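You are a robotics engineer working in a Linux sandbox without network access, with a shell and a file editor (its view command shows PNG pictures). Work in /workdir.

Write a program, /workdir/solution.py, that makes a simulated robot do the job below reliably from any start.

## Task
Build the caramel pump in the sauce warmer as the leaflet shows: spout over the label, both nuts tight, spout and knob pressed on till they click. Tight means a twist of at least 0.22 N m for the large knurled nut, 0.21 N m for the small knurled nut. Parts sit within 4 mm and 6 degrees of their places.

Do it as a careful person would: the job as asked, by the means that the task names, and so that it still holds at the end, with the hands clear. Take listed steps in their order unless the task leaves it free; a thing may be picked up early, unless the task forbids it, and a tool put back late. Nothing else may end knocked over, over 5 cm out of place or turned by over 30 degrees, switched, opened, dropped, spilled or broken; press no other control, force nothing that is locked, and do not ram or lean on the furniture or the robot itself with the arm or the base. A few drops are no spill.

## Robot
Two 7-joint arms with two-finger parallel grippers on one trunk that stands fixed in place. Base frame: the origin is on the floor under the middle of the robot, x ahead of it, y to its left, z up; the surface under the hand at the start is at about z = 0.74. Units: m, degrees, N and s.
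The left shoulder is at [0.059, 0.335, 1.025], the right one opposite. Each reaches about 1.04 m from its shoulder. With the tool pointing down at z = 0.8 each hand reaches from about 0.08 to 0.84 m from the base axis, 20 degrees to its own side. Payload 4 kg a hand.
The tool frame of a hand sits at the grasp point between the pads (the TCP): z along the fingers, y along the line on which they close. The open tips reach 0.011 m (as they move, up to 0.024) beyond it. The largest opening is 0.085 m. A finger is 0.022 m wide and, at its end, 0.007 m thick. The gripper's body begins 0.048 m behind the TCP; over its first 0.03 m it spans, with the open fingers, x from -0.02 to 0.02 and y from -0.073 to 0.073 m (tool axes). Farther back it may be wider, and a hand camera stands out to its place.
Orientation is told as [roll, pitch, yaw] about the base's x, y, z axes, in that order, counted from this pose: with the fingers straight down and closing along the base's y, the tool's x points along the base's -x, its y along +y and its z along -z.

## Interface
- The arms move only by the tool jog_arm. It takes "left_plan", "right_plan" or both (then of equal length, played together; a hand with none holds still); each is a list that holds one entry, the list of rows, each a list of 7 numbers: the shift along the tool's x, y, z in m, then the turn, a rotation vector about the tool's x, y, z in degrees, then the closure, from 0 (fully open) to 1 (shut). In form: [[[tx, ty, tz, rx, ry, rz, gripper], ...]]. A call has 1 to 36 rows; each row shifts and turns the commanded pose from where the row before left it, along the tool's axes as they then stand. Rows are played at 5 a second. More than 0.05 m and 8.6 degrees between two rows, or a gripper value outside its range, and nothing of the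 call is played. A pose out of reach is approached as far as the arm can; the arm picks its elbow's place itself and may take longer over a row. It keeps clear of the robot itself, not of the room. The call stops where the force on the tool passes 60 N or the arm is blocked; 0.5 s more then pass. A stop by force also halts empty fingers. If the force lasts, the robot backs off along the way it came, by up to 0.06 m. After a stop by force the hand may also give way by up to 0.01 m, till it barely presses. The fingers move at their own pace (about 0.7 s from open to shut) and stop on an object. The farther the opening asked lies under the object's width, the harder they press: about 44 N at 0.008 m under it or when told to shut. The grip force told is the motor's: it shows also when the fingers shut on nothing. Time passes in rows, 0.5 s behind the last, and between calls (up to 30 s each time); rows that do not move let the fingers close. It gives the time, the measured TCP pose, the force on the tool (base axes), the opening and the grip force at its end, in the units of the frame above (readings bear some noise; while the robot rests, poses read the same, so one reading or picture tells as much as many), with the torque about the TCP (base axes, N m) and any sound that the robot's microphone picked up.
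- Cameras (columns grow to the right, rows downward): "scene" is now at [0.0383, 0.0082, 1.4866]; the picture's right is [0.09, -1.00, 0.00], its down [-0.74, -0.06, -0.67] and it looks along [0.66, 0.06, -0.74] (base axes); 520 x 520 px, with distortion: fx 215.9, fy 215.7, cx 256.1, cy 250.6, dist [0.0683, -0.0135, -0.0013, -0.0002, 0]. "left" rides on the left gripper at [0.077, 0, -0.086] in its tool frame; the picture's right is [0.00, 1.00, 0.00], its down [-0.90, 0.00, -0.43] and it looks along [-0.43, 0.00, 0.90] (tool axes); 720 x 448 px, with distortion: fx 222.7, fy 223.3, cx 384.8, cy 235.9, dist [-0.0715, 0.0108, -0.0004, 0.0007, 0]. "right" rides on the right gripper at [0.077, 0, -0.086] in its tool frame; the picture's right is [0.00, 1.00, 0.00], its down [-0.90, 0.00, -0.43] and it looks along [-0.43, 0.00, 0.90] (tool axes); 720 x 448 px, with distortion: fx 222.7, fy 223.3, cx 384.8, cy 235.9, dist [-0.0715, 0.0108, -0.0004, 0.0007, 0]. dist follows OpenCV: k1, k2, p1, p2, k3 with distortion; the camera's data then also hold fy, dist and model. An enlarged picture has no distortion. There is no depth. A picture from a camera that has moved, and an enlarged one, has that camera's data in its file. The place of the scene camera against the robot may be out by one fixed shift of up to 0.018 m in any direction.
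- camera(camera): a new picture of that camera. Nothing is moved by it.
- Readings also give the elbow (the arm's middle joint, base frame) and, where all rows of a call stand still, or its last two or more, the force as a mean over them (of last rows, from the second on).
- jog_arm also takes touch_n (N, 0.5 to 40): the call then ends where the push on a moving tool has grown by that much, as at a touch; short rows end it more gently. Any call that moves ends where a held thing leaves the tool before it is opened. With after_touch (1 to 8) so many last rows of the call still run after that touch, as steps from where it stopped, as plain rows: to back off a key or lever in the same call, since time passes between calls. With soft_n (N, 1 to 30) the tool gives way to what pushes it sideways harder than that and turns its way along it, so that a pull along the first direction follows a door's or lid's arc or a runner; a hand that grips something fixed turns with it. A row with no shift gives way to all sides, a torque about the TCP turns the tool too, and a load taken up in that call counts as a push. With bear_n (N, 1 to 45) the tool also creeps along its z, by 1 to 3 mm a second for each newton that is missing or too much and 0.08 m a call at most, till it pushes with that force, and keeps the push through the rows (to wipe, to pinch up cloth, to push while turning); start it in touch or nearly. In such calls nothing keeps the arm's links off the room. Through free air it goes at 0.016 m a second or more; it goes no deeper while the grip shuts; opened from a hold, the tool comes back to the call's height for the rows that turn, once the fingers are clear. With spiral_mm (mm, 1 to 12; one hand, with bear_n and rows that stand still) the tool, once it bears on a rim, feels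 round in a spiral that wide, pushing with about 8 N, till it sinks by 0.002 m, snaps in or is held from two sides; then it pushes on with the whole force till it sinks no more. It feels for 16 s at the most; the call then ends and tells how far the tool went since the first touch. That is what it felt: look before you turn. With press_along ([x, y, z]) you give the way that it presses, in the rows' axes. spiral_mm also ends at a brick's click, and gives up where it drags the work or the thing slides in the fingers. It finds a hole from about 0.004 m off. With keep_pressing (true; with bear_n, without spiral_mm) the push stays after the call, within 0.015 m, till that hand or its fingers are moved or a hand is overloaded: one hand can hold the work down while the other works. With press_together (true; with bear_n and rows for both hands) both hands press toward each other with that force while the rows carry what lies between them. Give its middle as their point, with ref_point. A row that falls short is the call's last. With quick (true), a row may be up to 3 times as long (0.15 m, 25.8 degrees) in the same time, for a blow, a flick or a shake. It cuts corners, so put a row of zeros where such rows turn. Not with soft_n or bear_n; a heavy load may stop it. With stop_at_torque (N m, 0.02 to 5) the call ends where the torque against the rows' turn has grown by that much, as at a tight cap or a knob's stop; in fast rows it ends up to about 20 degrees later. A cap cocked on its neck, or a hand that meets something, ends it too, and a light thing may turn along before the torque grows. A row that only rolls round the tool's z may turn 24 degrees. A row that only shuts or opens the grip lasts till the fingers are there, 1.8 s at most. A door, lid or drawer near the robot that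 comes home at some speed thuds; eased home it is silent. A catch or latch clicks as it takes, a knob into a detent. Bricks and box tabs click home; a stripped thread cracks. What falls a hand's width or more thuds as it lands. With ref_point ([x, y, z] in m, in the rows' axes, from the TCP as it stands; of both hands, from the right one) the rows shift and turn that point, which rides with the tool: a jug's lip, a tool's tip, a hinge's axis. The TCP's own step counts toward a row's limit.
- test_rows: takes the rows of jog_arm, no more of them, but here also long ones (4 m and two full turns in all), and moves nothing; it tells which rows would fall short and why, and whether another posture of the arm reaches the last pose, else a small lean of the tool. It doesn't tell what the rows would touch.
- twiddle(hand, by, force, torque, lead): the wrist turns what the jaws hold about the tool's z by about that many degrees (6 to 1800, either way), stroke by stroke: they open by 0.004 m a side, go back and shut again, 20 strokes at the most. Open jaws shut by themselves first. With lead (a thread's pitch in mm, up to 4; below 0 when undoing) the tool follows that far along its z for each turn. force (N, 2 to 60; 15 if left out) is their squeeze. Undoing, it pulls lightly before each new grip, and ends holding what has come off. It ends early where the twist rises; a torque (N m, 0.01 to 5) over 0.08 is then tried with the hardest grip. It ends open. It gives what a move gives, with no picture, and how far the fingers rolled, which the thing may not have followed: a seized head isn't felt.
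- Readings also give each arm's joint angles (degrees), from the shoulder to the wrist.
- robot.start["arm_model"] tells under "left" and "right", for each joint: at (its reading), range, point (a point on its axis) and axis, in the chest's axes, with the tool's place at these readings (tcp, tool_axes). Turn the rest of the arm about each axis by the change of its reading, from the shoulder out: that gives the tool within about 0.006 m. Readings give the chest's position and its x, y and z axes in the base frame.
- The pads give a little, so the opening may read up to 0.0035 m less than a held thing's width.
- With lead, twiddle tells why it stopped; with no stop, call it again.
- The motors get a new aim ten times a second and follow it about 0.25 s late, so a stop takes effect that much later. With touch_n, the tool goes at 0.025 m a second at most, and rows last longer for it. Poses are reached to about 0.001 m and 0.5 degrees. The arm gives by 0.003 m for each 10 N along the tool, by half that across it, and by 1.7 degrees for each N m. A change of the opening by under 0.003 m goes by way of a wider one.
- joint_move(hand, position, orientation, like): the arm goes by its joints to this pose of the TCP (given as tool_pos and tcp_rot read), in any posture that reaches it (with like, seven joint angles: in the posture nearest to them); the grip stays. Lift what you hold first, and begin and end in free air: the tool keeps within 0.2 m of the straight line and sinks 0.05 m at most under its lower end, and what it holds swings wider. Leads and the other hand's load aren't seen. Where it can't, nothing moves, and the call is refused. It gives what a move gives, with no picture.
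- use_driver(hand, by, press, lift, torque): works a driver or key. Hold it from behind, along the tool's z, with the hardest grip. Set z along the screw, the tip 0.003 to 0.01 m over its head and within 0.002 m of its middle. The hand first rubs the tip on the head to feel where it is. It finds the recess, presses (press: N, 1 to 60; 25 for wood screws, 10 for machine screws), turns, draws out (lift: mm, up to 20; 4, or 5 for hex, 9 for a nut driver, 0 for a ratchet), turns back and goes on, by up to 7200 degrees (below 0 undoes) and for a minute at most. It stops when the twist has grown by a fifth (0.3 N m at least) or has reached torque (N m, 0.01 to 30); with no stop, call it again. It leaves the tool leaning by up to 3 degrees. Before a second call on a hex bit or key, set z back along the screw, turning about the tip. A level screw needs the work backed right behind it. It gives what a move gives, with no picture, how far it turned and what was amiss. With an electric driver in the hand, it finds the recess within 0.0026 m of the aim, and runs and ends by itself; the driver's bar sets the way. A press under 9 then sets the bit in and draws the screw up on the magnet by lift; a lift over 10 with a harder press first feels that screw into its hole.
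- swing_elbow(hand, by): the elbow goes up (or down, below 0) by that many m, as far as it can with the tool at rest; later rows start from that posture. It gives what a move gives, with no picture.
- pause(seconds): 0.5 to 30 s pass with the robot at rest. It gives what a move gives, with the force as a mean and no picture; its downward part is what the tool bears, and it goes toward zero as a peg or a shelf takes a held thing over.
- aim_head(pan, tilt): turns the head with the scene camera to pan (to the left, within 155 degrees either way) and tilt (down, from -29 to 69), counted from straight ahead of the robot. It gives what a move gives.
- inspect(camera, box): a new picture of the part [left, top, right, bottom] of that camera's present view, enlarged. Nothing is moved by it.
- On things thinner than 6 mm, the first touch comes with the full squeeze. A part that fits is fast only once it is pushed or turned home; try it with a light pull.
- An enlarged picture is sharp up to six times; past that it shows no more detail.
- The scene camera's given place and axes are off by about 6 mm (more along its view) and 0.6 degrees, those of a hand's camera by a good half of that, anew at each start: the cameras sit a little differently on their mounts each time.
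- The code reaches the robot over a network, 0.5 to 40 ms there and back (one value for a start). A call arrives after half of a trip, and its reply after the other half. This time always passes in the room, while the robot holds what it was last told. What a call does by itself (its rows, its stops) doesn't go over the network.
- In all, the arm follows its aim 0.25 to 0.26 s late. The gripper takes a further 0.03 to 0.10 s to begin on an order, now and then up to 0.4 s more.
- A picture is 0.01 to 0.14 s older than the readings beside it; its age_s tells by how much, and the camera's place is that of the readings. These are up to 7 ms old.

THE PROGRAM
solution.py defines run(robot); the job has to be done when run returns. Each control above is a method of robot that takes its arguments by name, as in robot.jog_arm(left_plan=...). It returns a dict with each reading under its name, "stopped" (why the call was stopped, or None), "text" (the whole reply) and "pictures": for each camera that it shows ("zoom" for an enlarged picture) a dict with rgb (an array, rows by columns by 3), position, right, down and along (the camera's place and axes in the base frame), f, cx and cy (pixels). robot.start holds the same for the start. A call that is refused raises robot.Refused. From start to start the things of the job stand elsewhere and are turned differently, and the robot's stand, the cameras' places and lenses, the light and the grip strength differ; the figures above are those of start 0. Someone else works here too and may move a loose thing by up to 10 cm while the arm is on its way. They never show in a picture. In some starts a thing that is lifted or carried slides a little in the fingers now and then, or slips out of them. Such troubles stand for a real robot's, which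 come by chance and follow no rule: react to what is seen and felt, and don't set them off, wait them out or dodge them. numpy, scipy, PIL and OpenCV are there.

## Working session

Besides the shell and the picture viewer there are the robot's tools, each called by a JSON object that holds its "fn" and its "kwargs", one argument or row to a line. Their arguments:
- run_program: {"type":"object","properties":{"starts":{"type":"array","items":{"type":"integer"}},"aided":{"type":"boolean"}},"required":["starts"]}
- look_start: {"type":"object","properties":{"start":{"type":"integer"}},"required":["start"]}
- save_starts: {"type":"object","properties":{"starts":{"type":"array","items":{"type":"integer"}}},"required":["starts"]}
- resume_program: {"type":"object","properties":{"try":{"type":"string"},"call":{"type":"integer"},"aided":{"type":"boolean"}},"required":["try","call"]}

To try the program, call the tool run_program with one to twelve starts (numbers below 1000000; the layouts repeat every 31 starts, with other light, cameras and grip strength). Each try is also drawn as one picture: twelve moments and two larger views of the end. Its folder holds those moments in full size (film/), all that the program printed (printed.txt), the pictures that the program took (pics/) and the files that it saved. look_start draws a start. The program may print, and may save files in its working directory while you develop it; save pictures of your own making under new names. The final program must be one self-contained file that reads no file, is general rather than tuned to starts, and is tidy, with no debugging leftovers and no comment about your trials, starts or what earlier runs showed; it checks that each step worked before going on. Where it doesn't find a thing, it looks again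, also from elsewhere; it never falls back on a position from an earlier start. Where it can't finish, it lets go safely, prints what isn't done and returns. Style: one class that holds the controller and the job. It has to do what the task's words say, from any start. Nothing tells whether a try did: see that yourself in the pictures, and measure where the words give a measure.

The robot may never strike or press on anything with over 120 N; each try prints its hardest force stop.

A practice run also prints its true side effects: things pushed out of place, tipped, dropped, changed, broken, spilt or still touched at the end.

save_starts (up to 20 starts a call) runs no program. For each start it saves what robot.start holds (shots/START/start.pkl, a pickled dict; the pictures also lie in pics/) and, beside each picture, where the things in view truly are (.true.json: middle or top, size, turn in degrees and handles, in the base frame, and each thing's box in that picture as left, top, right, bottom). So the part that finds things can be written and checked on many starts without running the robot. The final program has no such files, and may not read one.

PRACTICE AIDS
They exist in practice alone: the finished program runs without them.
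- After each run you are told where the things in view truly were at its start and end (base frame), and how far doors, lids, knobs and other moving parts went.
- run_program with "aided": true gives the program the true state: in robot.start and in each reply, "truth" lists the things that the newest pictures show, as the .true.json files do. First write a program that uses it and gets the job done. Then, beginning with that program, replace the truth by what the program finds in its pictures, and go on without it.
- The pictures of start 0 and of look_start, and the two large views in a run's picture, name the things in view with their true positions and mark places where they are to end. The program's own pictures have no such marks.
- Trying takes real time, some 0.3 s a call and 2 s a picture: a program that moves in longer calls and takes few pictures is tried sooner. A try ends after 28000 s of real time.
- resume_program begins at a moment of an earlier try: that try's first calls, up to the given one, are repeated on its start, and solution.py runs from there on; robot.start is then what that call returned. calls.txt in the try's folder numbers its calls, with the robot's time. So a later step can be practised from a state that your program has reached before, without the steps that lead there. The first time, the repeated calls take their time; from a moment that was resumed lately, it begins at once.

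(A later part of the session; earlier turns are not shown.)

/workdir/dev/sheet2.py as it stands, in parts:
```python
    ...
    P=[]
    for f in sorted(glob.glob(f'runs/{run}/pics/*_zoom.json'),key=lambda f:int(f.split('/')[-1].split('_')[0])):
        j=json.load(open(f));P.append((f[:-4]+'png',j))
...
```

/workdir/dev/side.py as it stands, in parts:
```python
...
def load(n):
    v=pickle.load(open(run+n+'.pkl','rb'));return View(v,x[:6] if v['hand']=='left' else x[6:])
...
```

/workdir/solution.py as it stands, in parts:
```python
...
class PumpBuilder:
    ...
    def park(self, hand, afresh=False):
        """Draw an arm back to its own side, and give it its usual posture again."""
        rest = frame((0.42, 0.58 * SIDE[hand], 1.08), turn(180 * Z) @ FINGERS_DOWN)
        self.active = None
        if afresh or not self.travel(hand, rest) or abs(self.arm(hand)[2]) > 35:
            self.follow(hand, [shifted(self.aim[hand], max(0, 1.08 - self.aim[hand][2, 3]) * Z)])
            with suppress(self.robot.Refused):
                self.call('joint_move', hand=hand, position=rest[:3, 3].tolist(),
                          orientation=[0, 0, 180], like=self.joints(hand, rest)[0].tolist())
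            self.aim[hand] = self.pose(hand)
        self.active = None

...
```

View /workdir/v/s040b.png

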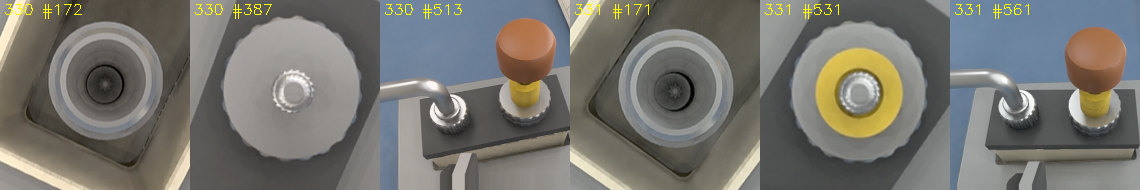

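```bash
cd /workdir; cat > dev/sheet3.py <<'E'
import sys,json,glob,numpy as np,cv2
# usage: sheet3.py out.png run x y z half first last
out,run=sys.argv[1:3];x,y,z,half=map(float,sys.argv[3:7]);a,b=map(int,sys.argv[7:9])
T=[]
for f in sorted(glob.glob(f'runs/{run}/pics/*_zoom.json'),key=lambda f:int(f.split('/')[-1].split('_')[0])):
    n=int(f.split('/')[-1].split('_')[0])
    if not a<=n<=b: continue
    j=json.load(open(f));R=np.array([j['right'],j['down'],j['along']]);r=R@(np.array([x,y,z])-j['position'])
    if r[2]<0.03 or r[2]>.45: continue
    u,v=j['f']*r[:2]/r[2]+[j['cx'],j['cy']];h=int(half*j['f']/r[2]);im=cv2.imread(f[:-4]+'png')
    if not(0<u<im.shape[1] and 0<v<im.shape[0]): continue
    im=cv2.resize(cv2.getRectSubPix(im,(2*h,2*h),(float(u),float(v))),(220,220));im=(255*(im/255.)**.7).astype(np.uint8)
    cv2.putText(im,'#%d'%n,(3,14),0,.5,(0,255,255),1);T.append(im)
while len(T)%6: T.append(0*T[0])
cv2.imwrite(out,np.vstack([np.hstack(T[i:i+6]) for i in range(0,len(T),6)]))
E
python dev/sheet3.py v/s040c.png 040_start330 0.686 -0.059 0.82 0.04 196 300; python dev/sheet3.py v/s040d.png 040_start335 0.575 -0.11 0.865 0.035 370 460; sed -n 1905,2046p solution.py; sed -n 343,392p runs/040_start335/calls.txt | tr '\n' ';'
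```

```text
            over = -self.clearance(self.height_map(0, rest), foot[None]) > TABLE + MM
            if over and place(thing.pose, thing.points)[:, 2].min() > TABLE + 0.005:
                if not any(self.bring(thing) for _ in range(10)):
                    raise RuntimeError(f'the {thing.name} would not come off the {support.name}')

    def review(self, step, height, put=True):
        """Look at the pump from above and from the side; True if the step's part is that high.
        A part that was not put there but may have fallen in has to show more plainly."""
        thing, seat = self.things[step.part], self.seat(step)
        seat[2, 3] = height
        thing.pose = seat
        target = place(seat, thing.points)
        target[:, 2] = np.maximum(target[:, 2], TABLE + 0.08)
        views = self.pump_views(target, 0.17 + 0.3 * thing.size, 0.06)
        bases = {later.base for later in STEPS[STEPS.index(step) + 1:]} - {step.part}
        for name in bases.intersection(self.built):
            self.refit(self.things[name], views)
        if thing.name in GLINTS:
            seated = self.shows_in_tube(step, views[0])
        else:
            play = 1.2, 1.2, 0.1, 0.1, 0.1, 2
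            poses = np.array([self.fit(thing, shifted(seat, rise * MM * Z), views, play)
                              for rise in (0, 6, 10, 14)])
            felt_home = step.pressed or step.part == 'plunger'
            ratings = self.rate(thing, poses, views) * [2 if felt_home else 1.1, 1, 1, 1]
            thing.pose = poses[ratings.argmax()]
            plain = ratings[0] > SURE if put else ratings[0] > PLAIN and not step.pressed
            seated = plain and ratings.argmax() == 0
        if not seated and thing.name not in self.built:
            thing.pose = shifted(seat, 0.015 * Z)
            thing.lodged = thing.dropped = thing.may_lie = True
        return seated

    def refit(self, base, views):
        """Follow a part that sits in its place as it shifts within its play; the plunger can also
        be knocked well off the vertical."""
        sway = 1.5 if base.name == 'plunger' else 0.1
        play = 1, 1, 0.1, sway, sway, 0.7
        base.pose = self.fit(base, base.pose, views, play, 2.5 * MM, np.zeros(3))
        loose = base.name == 'plunger' and 'large nut' not in self.built
        if loose and self.rate(base, base.pose[None], views)[0] < 2 * FAINT:
            leans = spread(-12, 12, 1.5)
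            starts = frame(base.pose[:3, 3], turn(grid(leans, leans, [0])))
            start = starts[self.rate(base, starts, views).argmax()]
            pose = self.fit(base, start, views, play, 2.5 * MM, np.zeros(3))
            if self.rate(base, pose[None], views)[0] > LIKELY:
                base.pose = pose

    def near_seat(self, step):
        """Whether a part was last seen at its seat."""
        thing = self.things[step.part]
        last = thing.last_seen if thing.pose is None else centre_of(thing, thing.pose)
        return norm((last - centre_of(thing, self.seat(step)))[:2]) < 0.05

    def shows_in_tube(self, step, view):
        """Whether a part deep in a tube shows from above, by its glint against the tube's wall."""
        radius, bore, contrast = GLINTS[step.part]
        seat, top = self.seat(step), self.things[step.part].points[:, 2].max()
        around = (turn(np.arange(0, 360, 15)[:, None] * Z) @ X)[:, None]

        def brightest(radii, height):
            points = place(seat, around * np.array(radii)[:, None] * MM + height * Z)
            return self.brightness(view, points).max(1)

        wall = brightest([bore], (step.entry - step.seat + top) / 2)
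        glint = brightest(radius + spread(-2, 2, 0.5), top)
        return np.percentile(glint, 75) > contrast * np.median(wall)

    def tighten(self, step):
        """Screw a nut down until the twist is reached."""
        nut = self.things[step.part]
        choices, seat = self.choices(nut), self.seat(step)

        def upright(tools):
            axes = turn(swing(tools[..., :3, 2], -Z)) @ tools[..., :3, :3]
            return frame(seat[:3, 3] + (fingertip(nut.sites[0].width) + 2 * MM) * Z, axes)

        stop = self.stop(nut, choices, seat, 0, upright)
        self.check_room(stop, choices, self.room_maps(nut))
        switch = np.array([0.7 * (hand != self.active) for hand in HANDS])
        costs = stop.costs + choices.costs + switch[:, None, None]
        if np.isinf(costs.min()):
            raise RuntimeError(f'no hand reaches the {nut.name} from above')
        side, which, index = np.unravel_index(costs.argmin(), costs.shape)
        hand, grasp, tool = HANDS[side], choices.grasps[index], stop.tools[which, index]
        self.opening[hand] = grasp.site.opening
        if not self.travel(hand, backed(tool, grasp.approach)):
            self.failed_grasps.append((hand, tool))
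            return False
        tight = False
        if (self.follow(hand, [backed(tool, 0.004)], step=0.005, touch_n=6)
                and self.settle(hand, upright(tool))):
            roll = self.arm(hand)[6]
            for _ in range(4):
                reply = self.call('twiddle', hand=hand, by=1800, lead=NUT_PITCH, torque=NUT_TORQUE)
                tight = 'rose to the torque' in str(reply['stopped'])
                self.aim[hand] = self.pose(hand)
                if tight:
                    break
                lower = frame(upright(tool)[:3, 3] - 3 * MM * Z, self.aim[hand][:3, :3])
                self.settle(hand, lower, 2 * MM)
            rolled = SIDE[hand] * (self.arm(hand)[6] - roll)
            self.follow(hand, [upright(tool) @ frame(rotation=turn(angle * Z))
                               for angle in spread(rolled, 0, 8)])
        self.follow(hand, [backed(tool, 0.004), backed(tool, grasp.approach)], step=0.008)
        return tight and self.review(step, NUT_TIGHT)

    def install(self, step):
        """Do one step of the leaflet, and again until its part is seen to sit in its place."""
        thing = self.things[step.part]
        self.clear(thing)
        for _ in range(16):
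            put = self.bring(thing, step)
            if put or self.near_seat(step):
                if self.review(step, step.seat, put):
                    break
                print(f'The {thing.name} does not sit in its place.')
        else:
            raise RuntimeError(f'the {thing.name} would not go into its place')
        self.built.append(thing.name)
        self.failed_grasps = []

    def build(self):
        """Do the whole job, or tell what is left of it, and take the hands clear."""
        undone = [step.part for step in STEPS]
        try:
            self.survey()
            self.clear(self.things['warmer'])
            for step in STEPS:
                self.install(step)
                if 'nut' in step.part and not any(self.tighten(step) for _ in range(3)):
                    raise RuntimeError(f'the {step.part} did not come tight')
                undone.remove(step.part)
            print('The pump is built.')
        except Exception as trouble:
            print(f'Stopped: {trouble}. Not done: {", ".join(undone)}.')
        if self.active:
            self.park(self.active)


def run(robot):
    PumpBuilder(robot).build()
343 640.0 s twiddle;344 641.0 s jog_arm;345 677.0 s twiddle;346 678.3 s jog_arm;347 680.0 s jog_arm;348 681.7 s jog_arm;349 681.7 s inspect;350 685.4 s jog_arm;351 685.4 s inspect;352 690.4 s jog_arm;353 690.4 s inspect;354 693.7 s jog_arm;355 693.7 s inspect;356 694.7 s jog_arm;357 695.6 s jog_arm;358 696.5 s jog_arm;359 697.4 s jog_arm;360 699.1 s jog_arm;361 700.1 s jog_arm;362 701.0 s jog_arm;363 701.9 s jog_arm;364 702.8 s jog_arm;365 704.2 s jog_arm;366 705.6 s jog_arm;367 710.3 s jog_arm;368 711.4 s jog_arm;369 712.3 s jog_arm;370 713.2 s jog_arm;371 716.1 s jog_arm;372 717.1 s jog_arm;373 718.0 s jog_arm;374 720.1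 s jog_arm;375 721.4 s jog_arm;376 722.5 s jog_arm;377 724.3 s jog_arm;378 724.3 s inspect;379 728.0 s jog_arm;380 728.0 s inspect;381 733.3 s jog_arm;382 735.0 s jog_arm;383 735.9 s jog_arm;384 736.8 s jog_arm;385 800.5 s twiddle;386 801.9 s jog_arm;387 839.3 s twiddle;388 840.8 s jog_arm;389 842.3 s jog_arm;390 844.0 s jog_arm;391 844.0 s inspect;392 847.8 s jog_arm;
```

View /workdir/v/s040c.png

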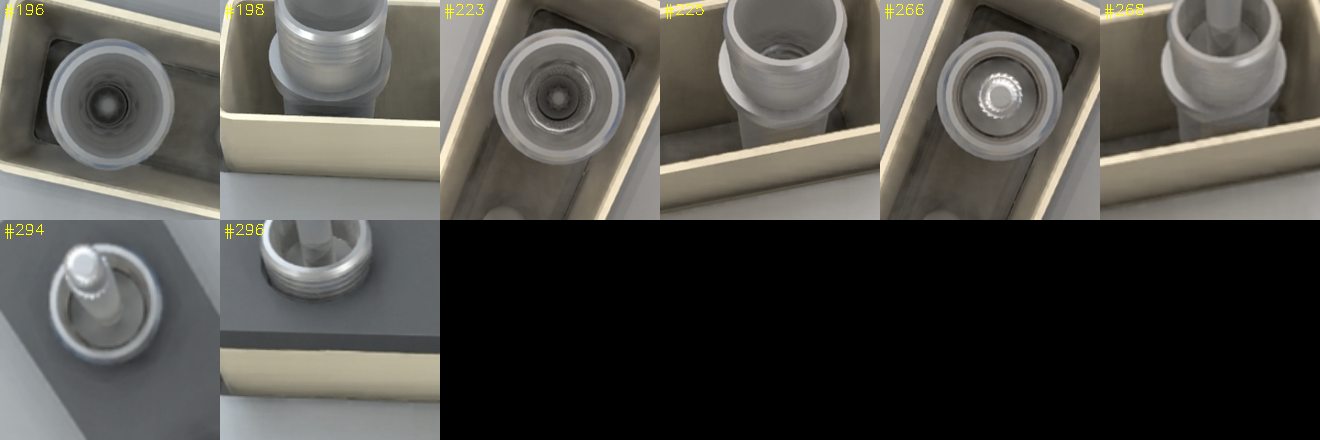

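View /workdir/v/s040d.png

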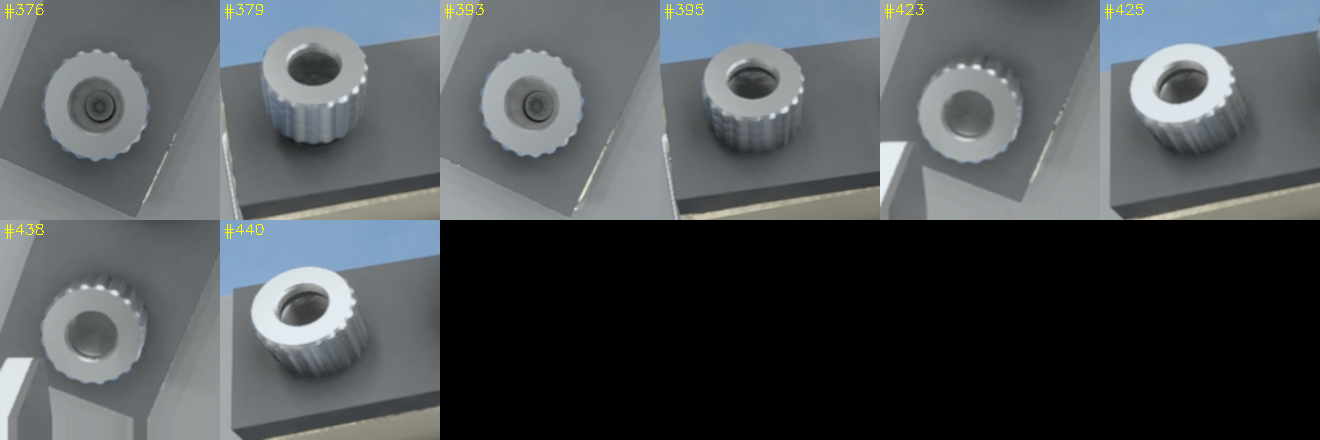

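```bash
cd /workdir; cmp solution.py dev/final_040.py; grep -n "NUT_TORQUE =\|NUT_TORQUE,.*=" solution.py
```

```text
489:NUT_TIGHT, NUT_TORQUE, NUT_PITCH = TABLE + 117 * MM, 0.3, 2.4
```

{"fn": "run_program", "kwargs": {
  "starts": [337,338,339,340,341,342,343,344,345,346,347,348]
}}

```text
start 337: the program ran to its end; ended at 1012 s after 484 calls; force stops 0; side effects: none; picture: runs/041_start337/film.png
truly, at the start (base frame, m): sauce well middle [0.608, -0.01, 0.787], turned -51.0 degrees; pump body middle [0.413, 0.199, 0.796], turned -122.0 degrees; large valve ball middle [0.831, -0.333, 0.749], turned -94.0 degrees; small valve ball middle [0.496, -0.176, 0.746], turned -61.0 degrees; pump spring middle [0.451, -0.527, 0.767], turned 152.0 degrees; pump plunger middle [0.406, -0.251, 0.784], turned -10.0 degrees; pump cover middle [0.657, 0.174, 0.745], turned -95.0 degrees; portion collar middle [0.492, -0.105, 0.746], turned 5.0 degrees; portion collar middle [0.826, -0.593, 0.746], turned 122.0 degrees; large knurled nut middle [0.663, -0.437, 0.749], turned -75.0 degrees; small knurled nut middle [0.705, -0.367, 0.749], turned -156.0 degrees; pump spout middle [0.577, -0.641, 0.749], turned -71.0 degrees; brown pump knob middle [0.462, -0.282, 0.752], turned -111.0 degrees; drying board middle [0.575, -0.425, 0.753], turned -90.0 degrees; leaflet middle [0.934, 0.013, 0.873], turned -89.0 degrees
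truly, at the end (base frame, m): sauce well middle [0.659, -0.16, 0.799], turned -90.0 degrees; pump body middle [0.658, -0.159, 0.812], turned -90.0 degrees; large valve ball middle [0.686, -0.159, 0.775], turned -89.0 degrees; small valve ball middle [0.622, -0.16, 0.772], turned -1.0 degrees; pump spring middle [0.686, -0.16, 0.813], turned -169.0 degrees; pump plunger middle [0.686, -0.16, 0.885], turned -12.0 degrees; pump cover middle [0.657, -0.16, 0.852], turned -90.0 degrees; portion collar middle [0.687, -0.16, 0.893], turned -58.0 degrees; portion collar middle [0.686, -0.16, 0.881], turned -176.0 degrees; large knurled nut middle [0.686, -0.159, 0.866], turned -58.0 degrees; small knurled nut middle [0.622, -0.159, 0.866], turned -152.0 degrees; pump spout middle [0.582, -0.16, 0.888], turned -89.0 degrees; brown pump knob middle [0.686, -0.16, 0.93], turned -95.0 degrees; red tape gun middle [0.468, 0.795, 0.769], turned -70.0 degrees; drying board middle [0.575, -0.425, 0.753], turned -90.0 degrees
The first collar slipped out of the fingers.
The pump is built.

start 338: the program ran to its end; ended at 1042 s after 501 calls; force stops 0; side effects: none; picture: runs/041_start338/film.png
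truly, at the start (base frame, m): sauce well middle [0.624, 0.181, 0.787], turned -65.0 degrees; pump body middle [0.653, 0.37, 0.796], turned -55.0 degrees; large valve ball middle [0.766, -0.239, 0.749], turned -88.0 degrees; small valve ball middle [0.618, -0.295, 0.746], turned -118.0 degrees; pump spring middle [0.424, 0.022, 0.767], turned -158.0 degrees; pump plunger middle [0.725, -0.064, 0.784], turned 93.0 degrees; pump cover middle [0.385, 0.164, 0.745], turned 56.0 degrees; portion collar middle [0.813, -0.013, 0.746], turned -99.0 degrees; portion collar middle [0.752, -0.148, 0.746], turned -94.0 degrees; large knurled nut middle [0.655, -0.086, 0.749], turned 36.0 degrees; small knurled nut middle [0.337, -0.117, 0.749], turned 36.0 degrees; pump spout middle [0.702, -0.282, 0.749], turned 143.0 degrees; brown pump knob middle [0.489, -0.013, 0.752], turned 55.0 degrees; drying board middle [0.525, -0.225, 0.753], turned -90.0 degrees; leaflet middle [0.868, 0.241, 0.873], turned -100.0 degrees
truly, at the end (base frame, m): sauce well middle [0.611, 0.039, 0.799], turned -90.0 degrees; pump body middle [0.611, 0.039, 0.812], turned -89.0 degrees; large valve ball middle [0.639, 0.04, 0.775], turned -43.0 degrees; small valve ball middle [0.575, 0.038, 0.772], turned -97.0 degrees; pump spring middle [0.639, 0.04, 0.813], turned -160.0 degrees; pump plunger middle [0.64, 0.04, 0.885], turned 103.0 degrees; pump cover middle [0.612, 0.04, 0.852], turned -89.0 degrees; portion collar middle [0.64, 0.04, 0.893], turned -98.0 degrees; portion collar middle [0.64, 0.04, 0.881], turned -102.0 degrees; large knurled nut middle [0.639, 0.04, 0.866], turned 4.0 degrees; small knurled nut middle [0.575, 0.039, 0.866], turned -18.0 degrees; pump spout middle [0.535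, 0.038, 0.888], turned -90.0 degrees; brown pump knob middle [0.64, 0.04, 0.93], turned -68.0 degrees
The pump is built.

start 339: the program ran to its end; ended at 1192 s after 579 calls; force stops 0; side effects: none; picture: runs/041_start339/film.png
truly, at the start (base frame, m): sauce well middle [0.493, 0.141, 0.787], turned -101.0 degrees; pump body middle [0.586, 0.257, 0.796], turned 79.0 degrees; large valve ball middle [0.445, 0.049, 0.749], turned 96.0 degrees; small valve ball middle [0.708, -0.277, 0.746], turned -13.0 degrees; pump spring middle [0.449, -0.123, 0.767], turned 15.0 degrees; pump plunger middle [0.601, -0.214, 0.749], turned 27.0 degrees; pump cover middle [0.529, 0.411, 0.745], turned -115.0 degrees; portion collar middle [0.558, 0.053, 0.746], turned 156.0 degrees; portion collar middle [0.636, -0.216, 0.746], turned 10.0 degrees; large knurled nut middle [0.781, -0.169, 0.749], turned 2.0 degrees; small knurled nut middle [0.387, -0.436, 0.749], turned -9.0 degrees; pump spout middle [0.71, -0.367, 0.749], turned 6.0 degrees; brown pump knob middle [0.432, -0.295, 0.752], turned 18.0 degrees; drying board middle [0.525, -0.325, 0.753], turned -90.0 degrees; leaflet middle [0.861, 0.231, 0.873], turned -78.0 degrees
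truly, at the end (base frame, m): sauce well middle [0.609, -0.06, 0.799], turned -91.0 degrees; pump body middle [0.609, -0.06, 0.812], turned -91.0 degrees; large valve ball middle [0.637, -0.06, 0.775], turned 166.0 degrees; small valve ball middle [0.573, -0.06, 0.772], turned 53.0 degrees; pump spring middle [0.637, -0.059, 0.813], turned 19.0 degrees; pump plunger middle [0.637, -0.06, 0.885], turned 100.0 degrees; pump cover middle [0.608, -0.059, 0.852], turned -91.0 degrees; portion collar middle [0.637, -0.06, 0.893], turned 89.0 degrees; portion collar middle [0.637, -0.06, 0.881], turned 44.0 degrees; large knurled nut middle [0.637, -0.06, 0.866], turned -26.0 degrees; small knurled nut middle [0.573, -0.059, 0.866], turned 3.0 degrees; pump spout middle [0.533, -0.059, 0.888], turned -89.0 degrees; brown pump knob middle [0.637, -0.06, 0.93], turned 48.0 degrees; red tape gun middle [0.417, 0.895, 0.769], turned -70.0 degrees; drying board middle [0.525, -0.325, 0.753], turned -90.0 degrees
The body slipped out of the fingers.
The large nut slipped out of the fingers.
The large nut slipped out of the fingers.
The spout slipped out of the fingers.
The spout slipped out of the fingers.
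The first collar is no longer seen where it was.
The pump is built.

start 340: the program ran to its end; ended at 1143 s after 525 calls; force stops 0; side effects: none; picture: runs/041_start340/film.png
truly, at the start (base frame, m): sauce well middle [0.536, 0.11, 0.787], turned 9.0 degrees; pump body middle [0.59, 0.244, 0.796], turned 87.0 degrees; large valve ball middle [0.492, -0.024, 0.749], turned 21.0 degrees; small valve ball middle [0.537, -0.167, 0.746], turned 74.0 degrees; pump spring middle [0.394, -0.4, 0.752], turned -59.0 degrees; pump plunger middle [0.919, -0.241, 0.784], turned -30.0 degrees; pump cover middle [0.559, 0.346, 0.745], turned -121.0 degrees; portion collar middle [0.753, -0.369, 0.746], turned 2.0 degrees; portion collar middle [0.659, -0.157, 0.746], turned -178.0 degrees; large knurled nut middle [0.653, 0.054, 0.749], turned -149.0 degrees; small knurled nut middle [0.551, -0.471, 0.749], turned 167.0 degrees; pump spout middle [0.801, -0.245, 0.749], turned -28.0 degrees; drying board middle [0.406, -0.288, 0.753], turned -62.0 degrees
truly, at the end (base frame, m): sauce well middle [0.611, -0.06, 0.799], turned 89.0 degrees; pump body middle [0.611, -0.06, 0.812], turned -92.0 degrees; large valve ball middle [0.639, -0.061, 0.775], turned -127.0 degrees; pump spring middle [0.639, -0.061, 0.813], turned 6.0 degrees; pump plunger middle [0.639, -0.061, 0.885], turned 15.0 degrees; pump cover middle [0.612, -0.06, 0.852], turned -92.0 degrees; portion collar middle [0.64, -0.061, 0.893], turned 41.0 degrees; portion collar middle [0.639, -0.061, 0.881], turned -69.0 degrees; large knurled nut middle [0.639, -0.061, 0.866], turned 155.0 degrees; small knurled nut middle [0.575, -0.059, 0.866], turned -160.0 degrees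; pump spout middle [0.536, -0.059, 0.888], turned -90.0 degrees; brown pump knob middle [0.639, -0.061, 0.93], turned -13.0 degrees; red tape gun middle [0.418, 0.894, 0.769], turned -70.0 degrees; drying board middle [0.406, -0.288, 0.753], turned -62.0 degrees
The body did not go in.
The body did not go in.
The body did not go in.
The body did not go in.
The body did not go in.
The pump is built.

start 341: the program ran to its end; ended at 974 s after 459 calls; force stops 0; side effects: none; picture: runs/041_start341/film.png
truly, at the start (base frame, m): sauce well middle [0.406, 0.068, 0.787], turned -169.0 degrees; pump body middle [0.547, 0.436, 0.796], turned -117.0 degrees; large valve ball middle [0.453, -0.092, 0.749], turned 60.0 degrees; small valve ball middle [0.747, -0.206, 0.746], turned -148.0 degrees; pump spring middle [0.391, -0.178, 0.767], turned -170.0 degrees; pump plunger middle [0.642, -0.25, 0.784], turned 129.0 degrees; pump cover middle [0.564, 0.218, 0.745], turned -97.0 degrees; portion collar middle [0.739, -0.046, 0.746], turned -73.0 degrees; portion collar middle [0.591, -0.137, 0.746], turned -7.0 degrees; large knurled nut middle [0.859, -0.207, 0.749], turned -64.0 degrees; small knurled nut middle [0.661, -0.106, 0.749], turned -123.0 degrees; pump spout middle [0.683, -0.363, 0.749], turned 128.0 degrees; brown pump knob middle [0.818, -0.103, 0.752], turned 34.0 degrees; drying board middle [0.525, -0.225, 0.753], turned -90.0 degrees
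truly, at the end (base frame, m): sauce well middle [0.609, 0.04, 0.799], turned 89.0 degrees; pump body middle [0.609, 0.041, 0.812], turned -91.0 degrees; large valve ball middle [0.637, 0.041, 0.775], turned -3.0 degrees; pump spring middle [0.637, 0.041, 0.813], turned 110.0 degrees; pump plunger middle [0.637, 0.04, 0.885], turned 158.0 degrees; pump cover middle [0.608, 0.041, 0.852], turned -91.0 degrees; portion collar middle [0.637, 0.041, 0.893], turned 40.0 degrees; portion collar middle [0.637, 0.04, 0.881], turned 14.0 degrees; large knurled nut middle [0.637, 0.04, 0.866], turned -56.0 degrees; small knurled nut middle [0.573, 0.042, 0.866], turned -128.0 degrees; pump spout middle [0.533, 0.041, 0.888], turned -90.0 degrees; brown pump knob middle [0.637, 0.041, 0.93], turned 47.0 degrees
The body slipped out of the fingers.
The pump is built.

start 342: the program ran to its end; ended at 981 s after 465 calls; force stops 0; side effects: none; picture: runs/041_start342/film.png
truly, at the start (base frame, m): sauce well middle [0.628, 0.077, 0.787], turned 40.0 degrees; pump body middle [0.461, 0.019, 0.796], turned -120.0 degrees; large valve ball middle [0.636, -0.193, 0.749], turned 92.0 degrees; small valve ball middle [0.428, -0.507, 0.758], turned -26.0 degrees; pump spring middle [0.764, -0.314, 0.767], turned 29.0 degrees; pump plunger middle [0.445, -0.422, 0.784], turned 119.0 degrees; pump cover middle [0.567, 0.297, 0.745], turned 92.0 degrees; portion collar middle [0.84, -0.226, 0.746], turned -125.0 degrees; portion collar middle [0.418, -0.511, 0.746], turned -50.0 degrees; large knurled nut middle [0.905, -0.277, 0.749], turned -27.0 degrees; small knurled nut middle [0.685, -0.455, 0.749], turned 4.0 degrees; pump spout middle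 [0.698, -0.357, 0.749], turned -176.0 degrees; brown pump knob middle [0.408, -0.234, 0.752], turned -144.0 degrees; drying board middle [0.575, -0.375, 0.753], turned -90.0 degrees; leaflet middle [0.882, 0.049, 0.873], turned -87.0 degrees
truly, at the end (base frame, m): sauce well middle [0.659, -0.11, 0.799], turned 89.0 degrees; pump body middle [0.659, -0.109, 0.812], turned -91.0 degrees; pump spring middle [0.687, -0.11, 0.813], turned 51.0 degrees; pump plunger middle [0.687, -0.11, 0.885], turned 85.0 degrees; pump cover middle [0.66, -0.11, 0.852], turned -91.0 degrees; portion collar middle [0.687, -0.11, 0.881], turned -149.0 degrees; portion collar middle [0.687, -0.11, 0.893], turned -23.0 degrees; large knurled nut middle [0.687, -0.11, 0.866], turned 3.0 degrees; small knurled nut middle [0.623, -0.108, 0.866], turned -10.0 degrees; pump spout middle [0.583, -0.109, 0.888], turned -89.0 degrees; brown pump knob middle [0.687, -0.11, 0.93], turned 111.0 degrees; red tape gun middle [0.467, 0.845, 0.769], turned -70.0 degrees; drying board middle [0.575, -0.375, 0.753], turned -90.0 degrees
The well slipped out of the fingers.
The well does not sit in its place.
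The pump is built.

start 343: the program ran to its end; ended at 1067 s after 491 calls; force stops 0; side effects: none; picture: runs/041_start343/film.png
truly, at the start (base frame, m): sauce well middle [0.42, 0.042, 0.787], turned -160.0 degrees; pump body middle [0.668, 0.283, 0.796], turned -100.0 degrees; small valve ball middle [0.487, -0.294, 0.746], turned -124.0 degrees; pump spring middle [0.827, -0.3, 0.767], turned -86.0 degrees; pump plunger middle [0.878, -0.189, 0.784], turned -124.0 degrees; pump cover middle [0.544, 0.408, 0.745], turned -144.0 degrees; portion collar middle [0.684, -0.439, 0.746], turned -35.0 degrees; portion collar middle [0.685, -0.227, 0.746], turned 12.0 degrees; large knurled nut middle [0.733, 0.198, 0.749], turned 53.0 degrees; small knurled nut middle [0.743, 0.111, 0.749], turned -67.0 degrees; pump spout middle [0.437, -0.139, 0.749], turned -156.0 degrees; brown pump knob middle [0.68, -0.365, 0.752], turned 16.0 degrees; drying board middle [0.575, -0.275, 0.753], turned -90.0 degrees
truly, at the end (base frame, m): sauce well middle [0.659, -0.01, 0.799], turned 89.0 degrees; pump body middle [0.659, -0.01, 0.812], turned -91.0 degrees; small valve ball middle [0.623, -0.01, 0.772], turned -101.0 degrees; pump spring middle [0.687, -0.011, 0.813], turned -38.0 degrees; pump plunger middle [0.688, -0.011, 0.885], turned -82.0 degrees; pump cover middle [0.66, -0.011, 0.852], turned -91.0 degrees; portion collar middle [0.688, -0.011, 0.893], turned 15.0 degrees; portion collar middle [0.688, -0.012, 0.881], turned 17.0 degrees; large knurled nut middle [0.687, -0.011, 0.866], turned 20.0 degrees; small knurled nut middle [0.623, -0.009, 0.866], turned -52.0 degrees; pump spout middle [0.584, -0.01, 0.888],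 turned -89.0 degrees; brown pump knob middle [0.688, -0.011, 0.93], turned 52.0 degrees
The plunger did not go in.
The plunger slipped out of the fingers.
The cover did not go in.
The pump is built.

start 344: the program ran to its end; ended at 920 s after 399 calls; force stops 0; side effects: none; picture: runs/041_start344/film.png
truly, at the start (base frame, m): sauce well middle [0.497, 0.122, 0.787], turned -93.0 degrees; pump body middle [0.633, 0.243, 0.796], turned 88.0 degrees; large valve ball middle [0.555, -0.391, 0.757], turned -136.0 degrees; pump spring middle [0.636, -0.092, 0.767], turned 156.0 degrees; pump plunger middle [0.667, -0.172, 0.784], turned -77.0 degrees; pump cover middle [0.51, 0.445, 0.745], turned 16.0 degrees; portion collar middle [0.674, -0.268, 0.746], turned 56.0 degrees; portion collar middle [0.71, -0.423, 0.746], turned -125.0 degrees; large knurled nut middle [0.8, -0.1, 0.749], turned 132.0 degrees; small knurled nut middle [0.409, 0.013, 0.749], turned 22.0 degrees; pump spout middle [0.425, -0.109, 0.749], turned -173.0 degrees; brown pump knob middle [0.76, -0.301, 0.752], turned 81.0 degrees; drying board middle [0.565, -0.315, 0.753], turned -99.0 degrees
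truly, at the end (base frame, m): sauce well middle [0.609, -0.011, 0.799], turned -90.0 degrees; pump body middle [0.609, -0.011, 0.812], turned -90.0 degrees; large valve ball middle [0.637, -0.011, 0.775], turned 108.0 degrees; pump spring middle [0.638, -0.012, 0.813], turned 90.0 degrees; pump plunger middle [0.636, -0.011, 0.885], turned -62.0 degrees; pump cover middle [0.609, -0.012, 0.852], turned -90.0 degrees; portion collar middle [0.637, -0.011, 0.893], turned 93.0 degrees; portion collar middle [0.637, -0.011, 0.881], turned -82.0 degrees; large knurled nut middle [0.637, -0.011, 0.866], turned 133.0 degrees; small knurled nut middle [0.573, -0.011, 0.866], turned 43.0 degrees; pump spout middle [0.533, -0.012, 0.888], turned -90.0 degrees; brown pump knob middle [0.636, -0.01, 0.93], turned 108.0 degrees; drying board middle [0.565, -0.315, 0.753], turned -99.0 degrees
The pump is built.

start 345: the program ran to its end; ended at 952 s after 432 calls; force stops 0; side effects: none; picture: runs/041_start345/film.png
truly, at the start (base frame, m): sauce well middle [0.447, -0.013, 0.787], turned -9.0 degrees; pump body middle [0.506, 0.111, 0.796], turned -79.0 degrees; large valve ball middle [0.409, -0.277, 0.757], turned -177.0 degrees; small valve ball middle [0.479, -0.12, 0.746], turned -107.0 degrees; pump spring middle [0.741, -0.271, 0.767], turned -130.0 degrees; pump plunger middle [0.637, -0.236, 0.784], turned -88.0 degrees; pump cover middle [0.618, 0.33, 0.745], turned -179.0 degrees; portion collar middle [0.77, -0.212, 0.746], turned 17.0 degrees; portion collar middle [0.658, -0.14, 0.746], turned -24.0 degrees; large knurled nut middle [0.787, -0.457, 0.749], turned 168.0 degrees; small knurled nut middle [0.578, -0.244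, 0.749], turned -22.0 degrees; pump spout middle [0.581, -0.443, 0.749], turned 10.0 degrees; brown pump knob middle [0.701, -0.328, 0.752], turned 14.0 degrees; drying board middle [0.429, -0.297, 0.753], turned -92.0 degrees
truly, at the end (base frame, m): sauce well middle [0.611, -0.06, 0.799], turned -91.0 degrees; pump body middle [0.611, -0.06, 0.812], turned -92.0 degrees; large valve ball middle [0.639, -0.061, 0.775], turned 118.0 degrees; pump spring middle [0.639, -0.061, 0.813], turned -120.0 degrees; pump plunger middle [0.64, -0.061, 0.885], turned -76.0 degrees; pump cover middle [0.612, -0.059, 0.852], turned -92.0 degrees; portion collar middle [0.64, -0.061, 0.881], turned 28.0 degrees; portion collar middle [0.64, -0.061, 0.893], turned -7.0 degrees; large knurled nut middle [0.639, -0.061, 0.866], turned -165.0 degrees; small knurled nut middle [0.575, -0.059, 0.866], turned -20.0 degrees; pump spout middle [0.536, -0.058, 0.888], turned -90.0 degrees; brown pump knob middle [0.64, -0.061, 0.93], turned 45.0 degrees; red tape gun middle [0.417, 0.895, 0.769], turned -70.0 degrees; drying board middle [0.429, -0.297, 0.753], turned -92.0 degrees
The pump is built.

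start 346: the program ran to its end; ended at 1076 s after 527 calls; force stops 0; side effects: none; picture: runs/041_start346/film.png
truly, at the start (base frame, m): sauce well middle [0.517, 0.015, 0.787], turned -49.0 degrees; pump body middle [0.607, 0.19, 0.796], turned 12.0 degrees; large valve ball middle [0.555, -0.141, 0.749], turned 119.0 degrees; small valve ball middle [0.488, -0.471, 0.746], turned 129.0 degrees; pump spring middle [0.676, -0.275, 0.752], turned 89.0 degrees; pump plunger middle [0.473, -0.239, 0.784], turned -148.0 degrees; pump cover middle [0.618, 0.371, 0.745], turned 15.0 degrees; portion collar middle [0.51, -0.191, 0.746], turned 111.0 degrees; portion collar middle [0.845, -0.476, 0.746], turned 146.0 degrees; large knurled nut middle [0.754, -0.194, 0.749], turned -114.0 degrees; small knurled nut middle [0.742, -0.363, 0.749], turned 136.0 degrees; pump spout middle [0.769, -0.326, 0.749], turned 50.0 degrees; brown pump knob middle [0.658, -0.507, 0.752], turned -100.0 degrees; drying board middle [0.605, -0.31, 0.753], turned -91.0 degrees; leaflet middle [0.809, 0.24, 0.873], turned -92.0 degrees
truly, at the end (base frame, m): sauce well middle [0.66, -0.06, 0.799], turned -91.0 degrees; pump body middle [0.66, -0.061, 0.812], turned -91.0 degrees; large valve ball middle [0.688, -0.061, 0.775], turned 90.0 degrees; small valve ball middle [0.624, -0.061, 0.772], turned 167.0 degrees; pump spring middle [0.688, -0.06, 0.813], turned -72.0 degrees; pump plunger middle [0.688, -0.061, 0.885], turned -123.0 degrees; pump cover middle [0.659, -0.061, 0.852], turned -91.0 degrees; portion collar middle [0.689, -0.061, 0.893], turned 65.0 degrees; portion collar middle [0.688, -0.061, 0.881], turned -131.0 degrees; large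 knurled nut middle [0.688, -0.061, 0.866], turned -140.0 degrees; small knurled nut middle [0.624, -0.06, 0.866], turned 95.0 degrees; pump spout middle [0.585, -0.06, 0.888], turned -89.0 degrees; brown pump knob middle [0.688, -0.061, 0.93], turned -50.0 degrees; red tape gun middle [0.467, 0.895, 0.769], turned -70.0 degrees
The plunger did not go in.
The plunger did not go in.
The pump is built.

start 347: the program ran to its end; ended at 963 s after 436 calls; force stops 0; side effects: none; picture: runs/041_start347/film.png
truly, at the start (base frame, m): sauce well middle [0.656, 0.125, 0.787], turned -179.0 degrees; pump body middle [0.541, 0.256, 0.796], turned -71.0 degrees; large valve ball middle [0.742, -0.264, 0.749], turned 90.0 degrees; small valve ball middle [0.616, -0.354, 0.746], turned -19.0 degrees; pump spring middle [0.697, -0.303, 0.767], turned -159.0 degrees; pump plunger middle [0.787, -0.093, 0.784], turned -87.0 degrees; pump cover middle [0.484, 0.41, 0.745], turned 89.0 degrees; portion collar middle [0.763, -0.193, 0.746], turned -16.0 degrees; portion collar middle [0.62, -0.439, 0.746], turned 112.0 degrees; large knurled nut middle [0.663, -0.145, 0.749], turned -109.0 degrees; small knurled nut middle [0.465, -0.018, 0.749], turned -163.0 degrees; pump spout middle [0.804, -0.353, 0.749], turned -54.0 degrees; brown pump knob middle [0.65, -0.225, 0.752], turned 169.0 degrees; drying board middle [0.525, -0.275, 0.753], turned -90.0 degrees
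truly, at the end (base frame, m): sauce well middle [0.609, -0.01, 0.799], turned -91.0 degrees; pump body middle [0.609, -0.01, 0.812], turned -91.0 degrees; large valve ball middle [0.637, -0.011, 0.775], turned -49.0 degrees; small valve ball middle [0.573, -0.01, 0.772], turned 3.0 degrees; pump spring middle [0.636, -0.01, 0.813], turned -141.0 degrees; pump plunger middle [0.637, -0.01, 0.885], turned -75.0 degrees; pump cover middle [0.608, -0.009, 0.852], turned -91.0 degrees; portion collar middle [0.637, -0.01, 0.881], turned 13.0 degrees; portion collar middle [0.637, -0.01, 0.893], turned 162.0 degrees; large knurled nut middle [0.637, -0.01, 0.866], turned -140.0 degrees; small knurled nut middle [0.573, -0.009, 0.866], turned -43.0 degrees; pump spout middle [0.533, -0.009, 0.888], turned -89.0 degrees; brown pump knob middle [0.637, -0.01, 0.93], turned -178.0 degrees
The pump is built.

start 348: the program ran to its end; ended at 966 s after 443 calls; force stops 0; side effects: none; picture: runs/041_start348/film.png
truly, at the start (base frame, m): sauce well middle [0.45, 0.285, 0.787], turned -45.0 degrees; pump body middle [0.603, 0.191, 0.796], turned 156.0 degrees; large valve ball middle [0.782, -0.336, 0.749], turned -156.0 degrees; small valve ball middle [0.726, -0.14, 0.746], turned -135.0 degrees; pump spring middle [0.624, -0.462, 0.767], turned -155.0 degrees; pump plunger middle [0.874, -0.149, 0.784], turned 131.0 degrees; pump cover middle [0.702, 0.169, 0.745], turned 177.0 degrees; portion collar middle [0.452, 0.01, 0.746], turned 55.0 degrees; portion collar middle [0.622, -0.281, 0.746], turned -80.0 degrees; large knurled nut middle [0.621, -0.154, 0.749], turned 65.0 degrees; small knurled nut middle [0.393, -0.142, 0.749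], turned 165.0 degrees; pump spout middle [0.616, -0.366, 0.749], turned 178.0 degrees; brown pump knob middle [0.775, -0.208, 0.752], turned 71.0 degrees; drying board middle [0.525, -0.275, 0.753], turned -90.0 degrees; leaflet middle [0.886, 0.16, 0.873], turned -93.0 degrees
truly, at the end (base frame, m): sauce well middle [0.609, -0.01, 0.799], turned -90.0 degrees; pump body middle [0.609, -0.01, 0.812], turned -89.0 degrees; large valve ball middle [0.637, -0.009, 0.775], turned -121.0 degrees; pump spring middle [0.637, -0.01, 0.813], turned -118.0 degrees; pump plunger middle [0.637, -0.01, 0.885], turned 162.0 degrees; pump cover middle [0.61, -0.01, 0.852], turned -89.0 degrees; portion collar middle [0.636, -0.01, 0.893], turned 179.0 degrees; portion collar middle [0.636, -0.01, 0.881], turned -51.0 degrees; large knurled nut middle [0.637, -0.01, 0.866], turned 71.0 degrees; small knurled nut middle [0.573, -0.011, 0.866], turned 155.0 degrees; pump spout middle [0.533, -0.011, 0.888], turned -90.0 degrees; brown pump knob middle [0.637, -0.01, 0.93], turned 87.0 degrees
The pump is built.
```

```bash
cd /workdir; python dev/sheet.py v/s041.png 041_start340:0.611:-0.06 041_start341:0.609:0.041 041_start342:0.659:-0.109 041_start343:0.659:-0.01 041_start344:0.609:-0.011 041_start345:0.611:-0.06 041_start348:0.609:-0.01 041_start339:0.609:-0.06
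```

```text
(no output)
```

View /workdir/v/s041.png

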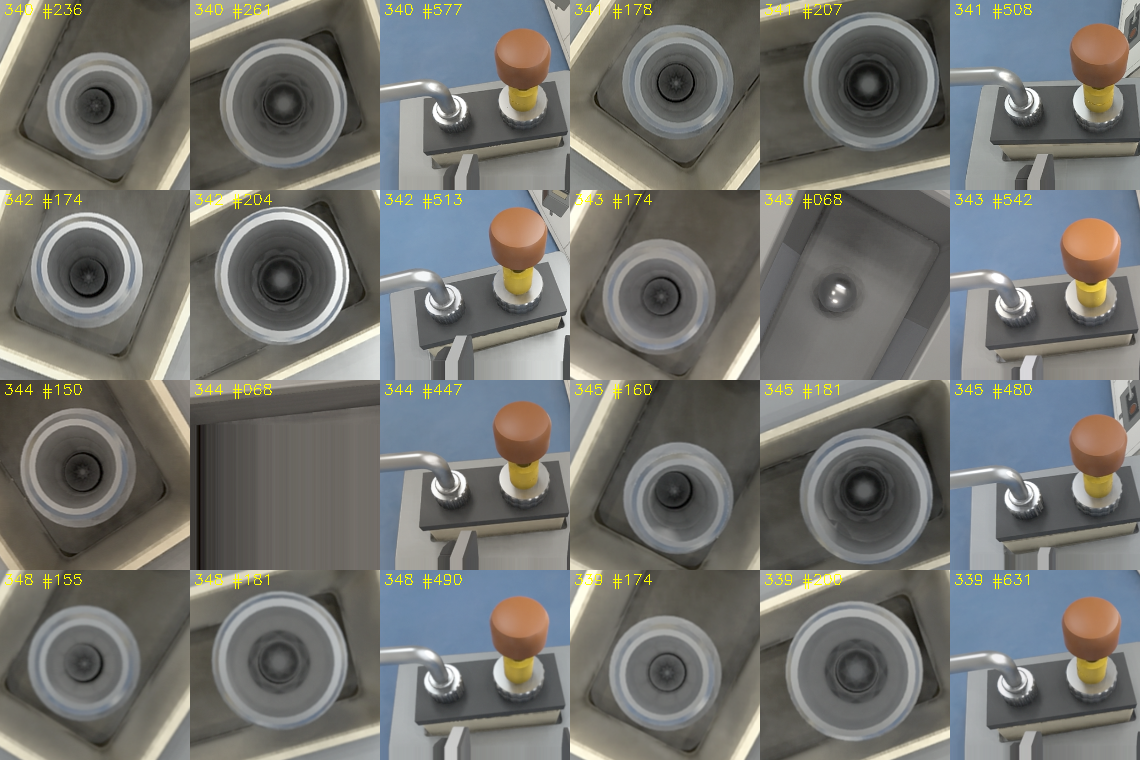

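```bash
cd /workdir; python dev/sheet3.py v/s041b.png 041_start343 0.687 -0.011 0.80 0.04 176 245; cmp solution.py dev/final_040.py
```

```text
(no output)
```

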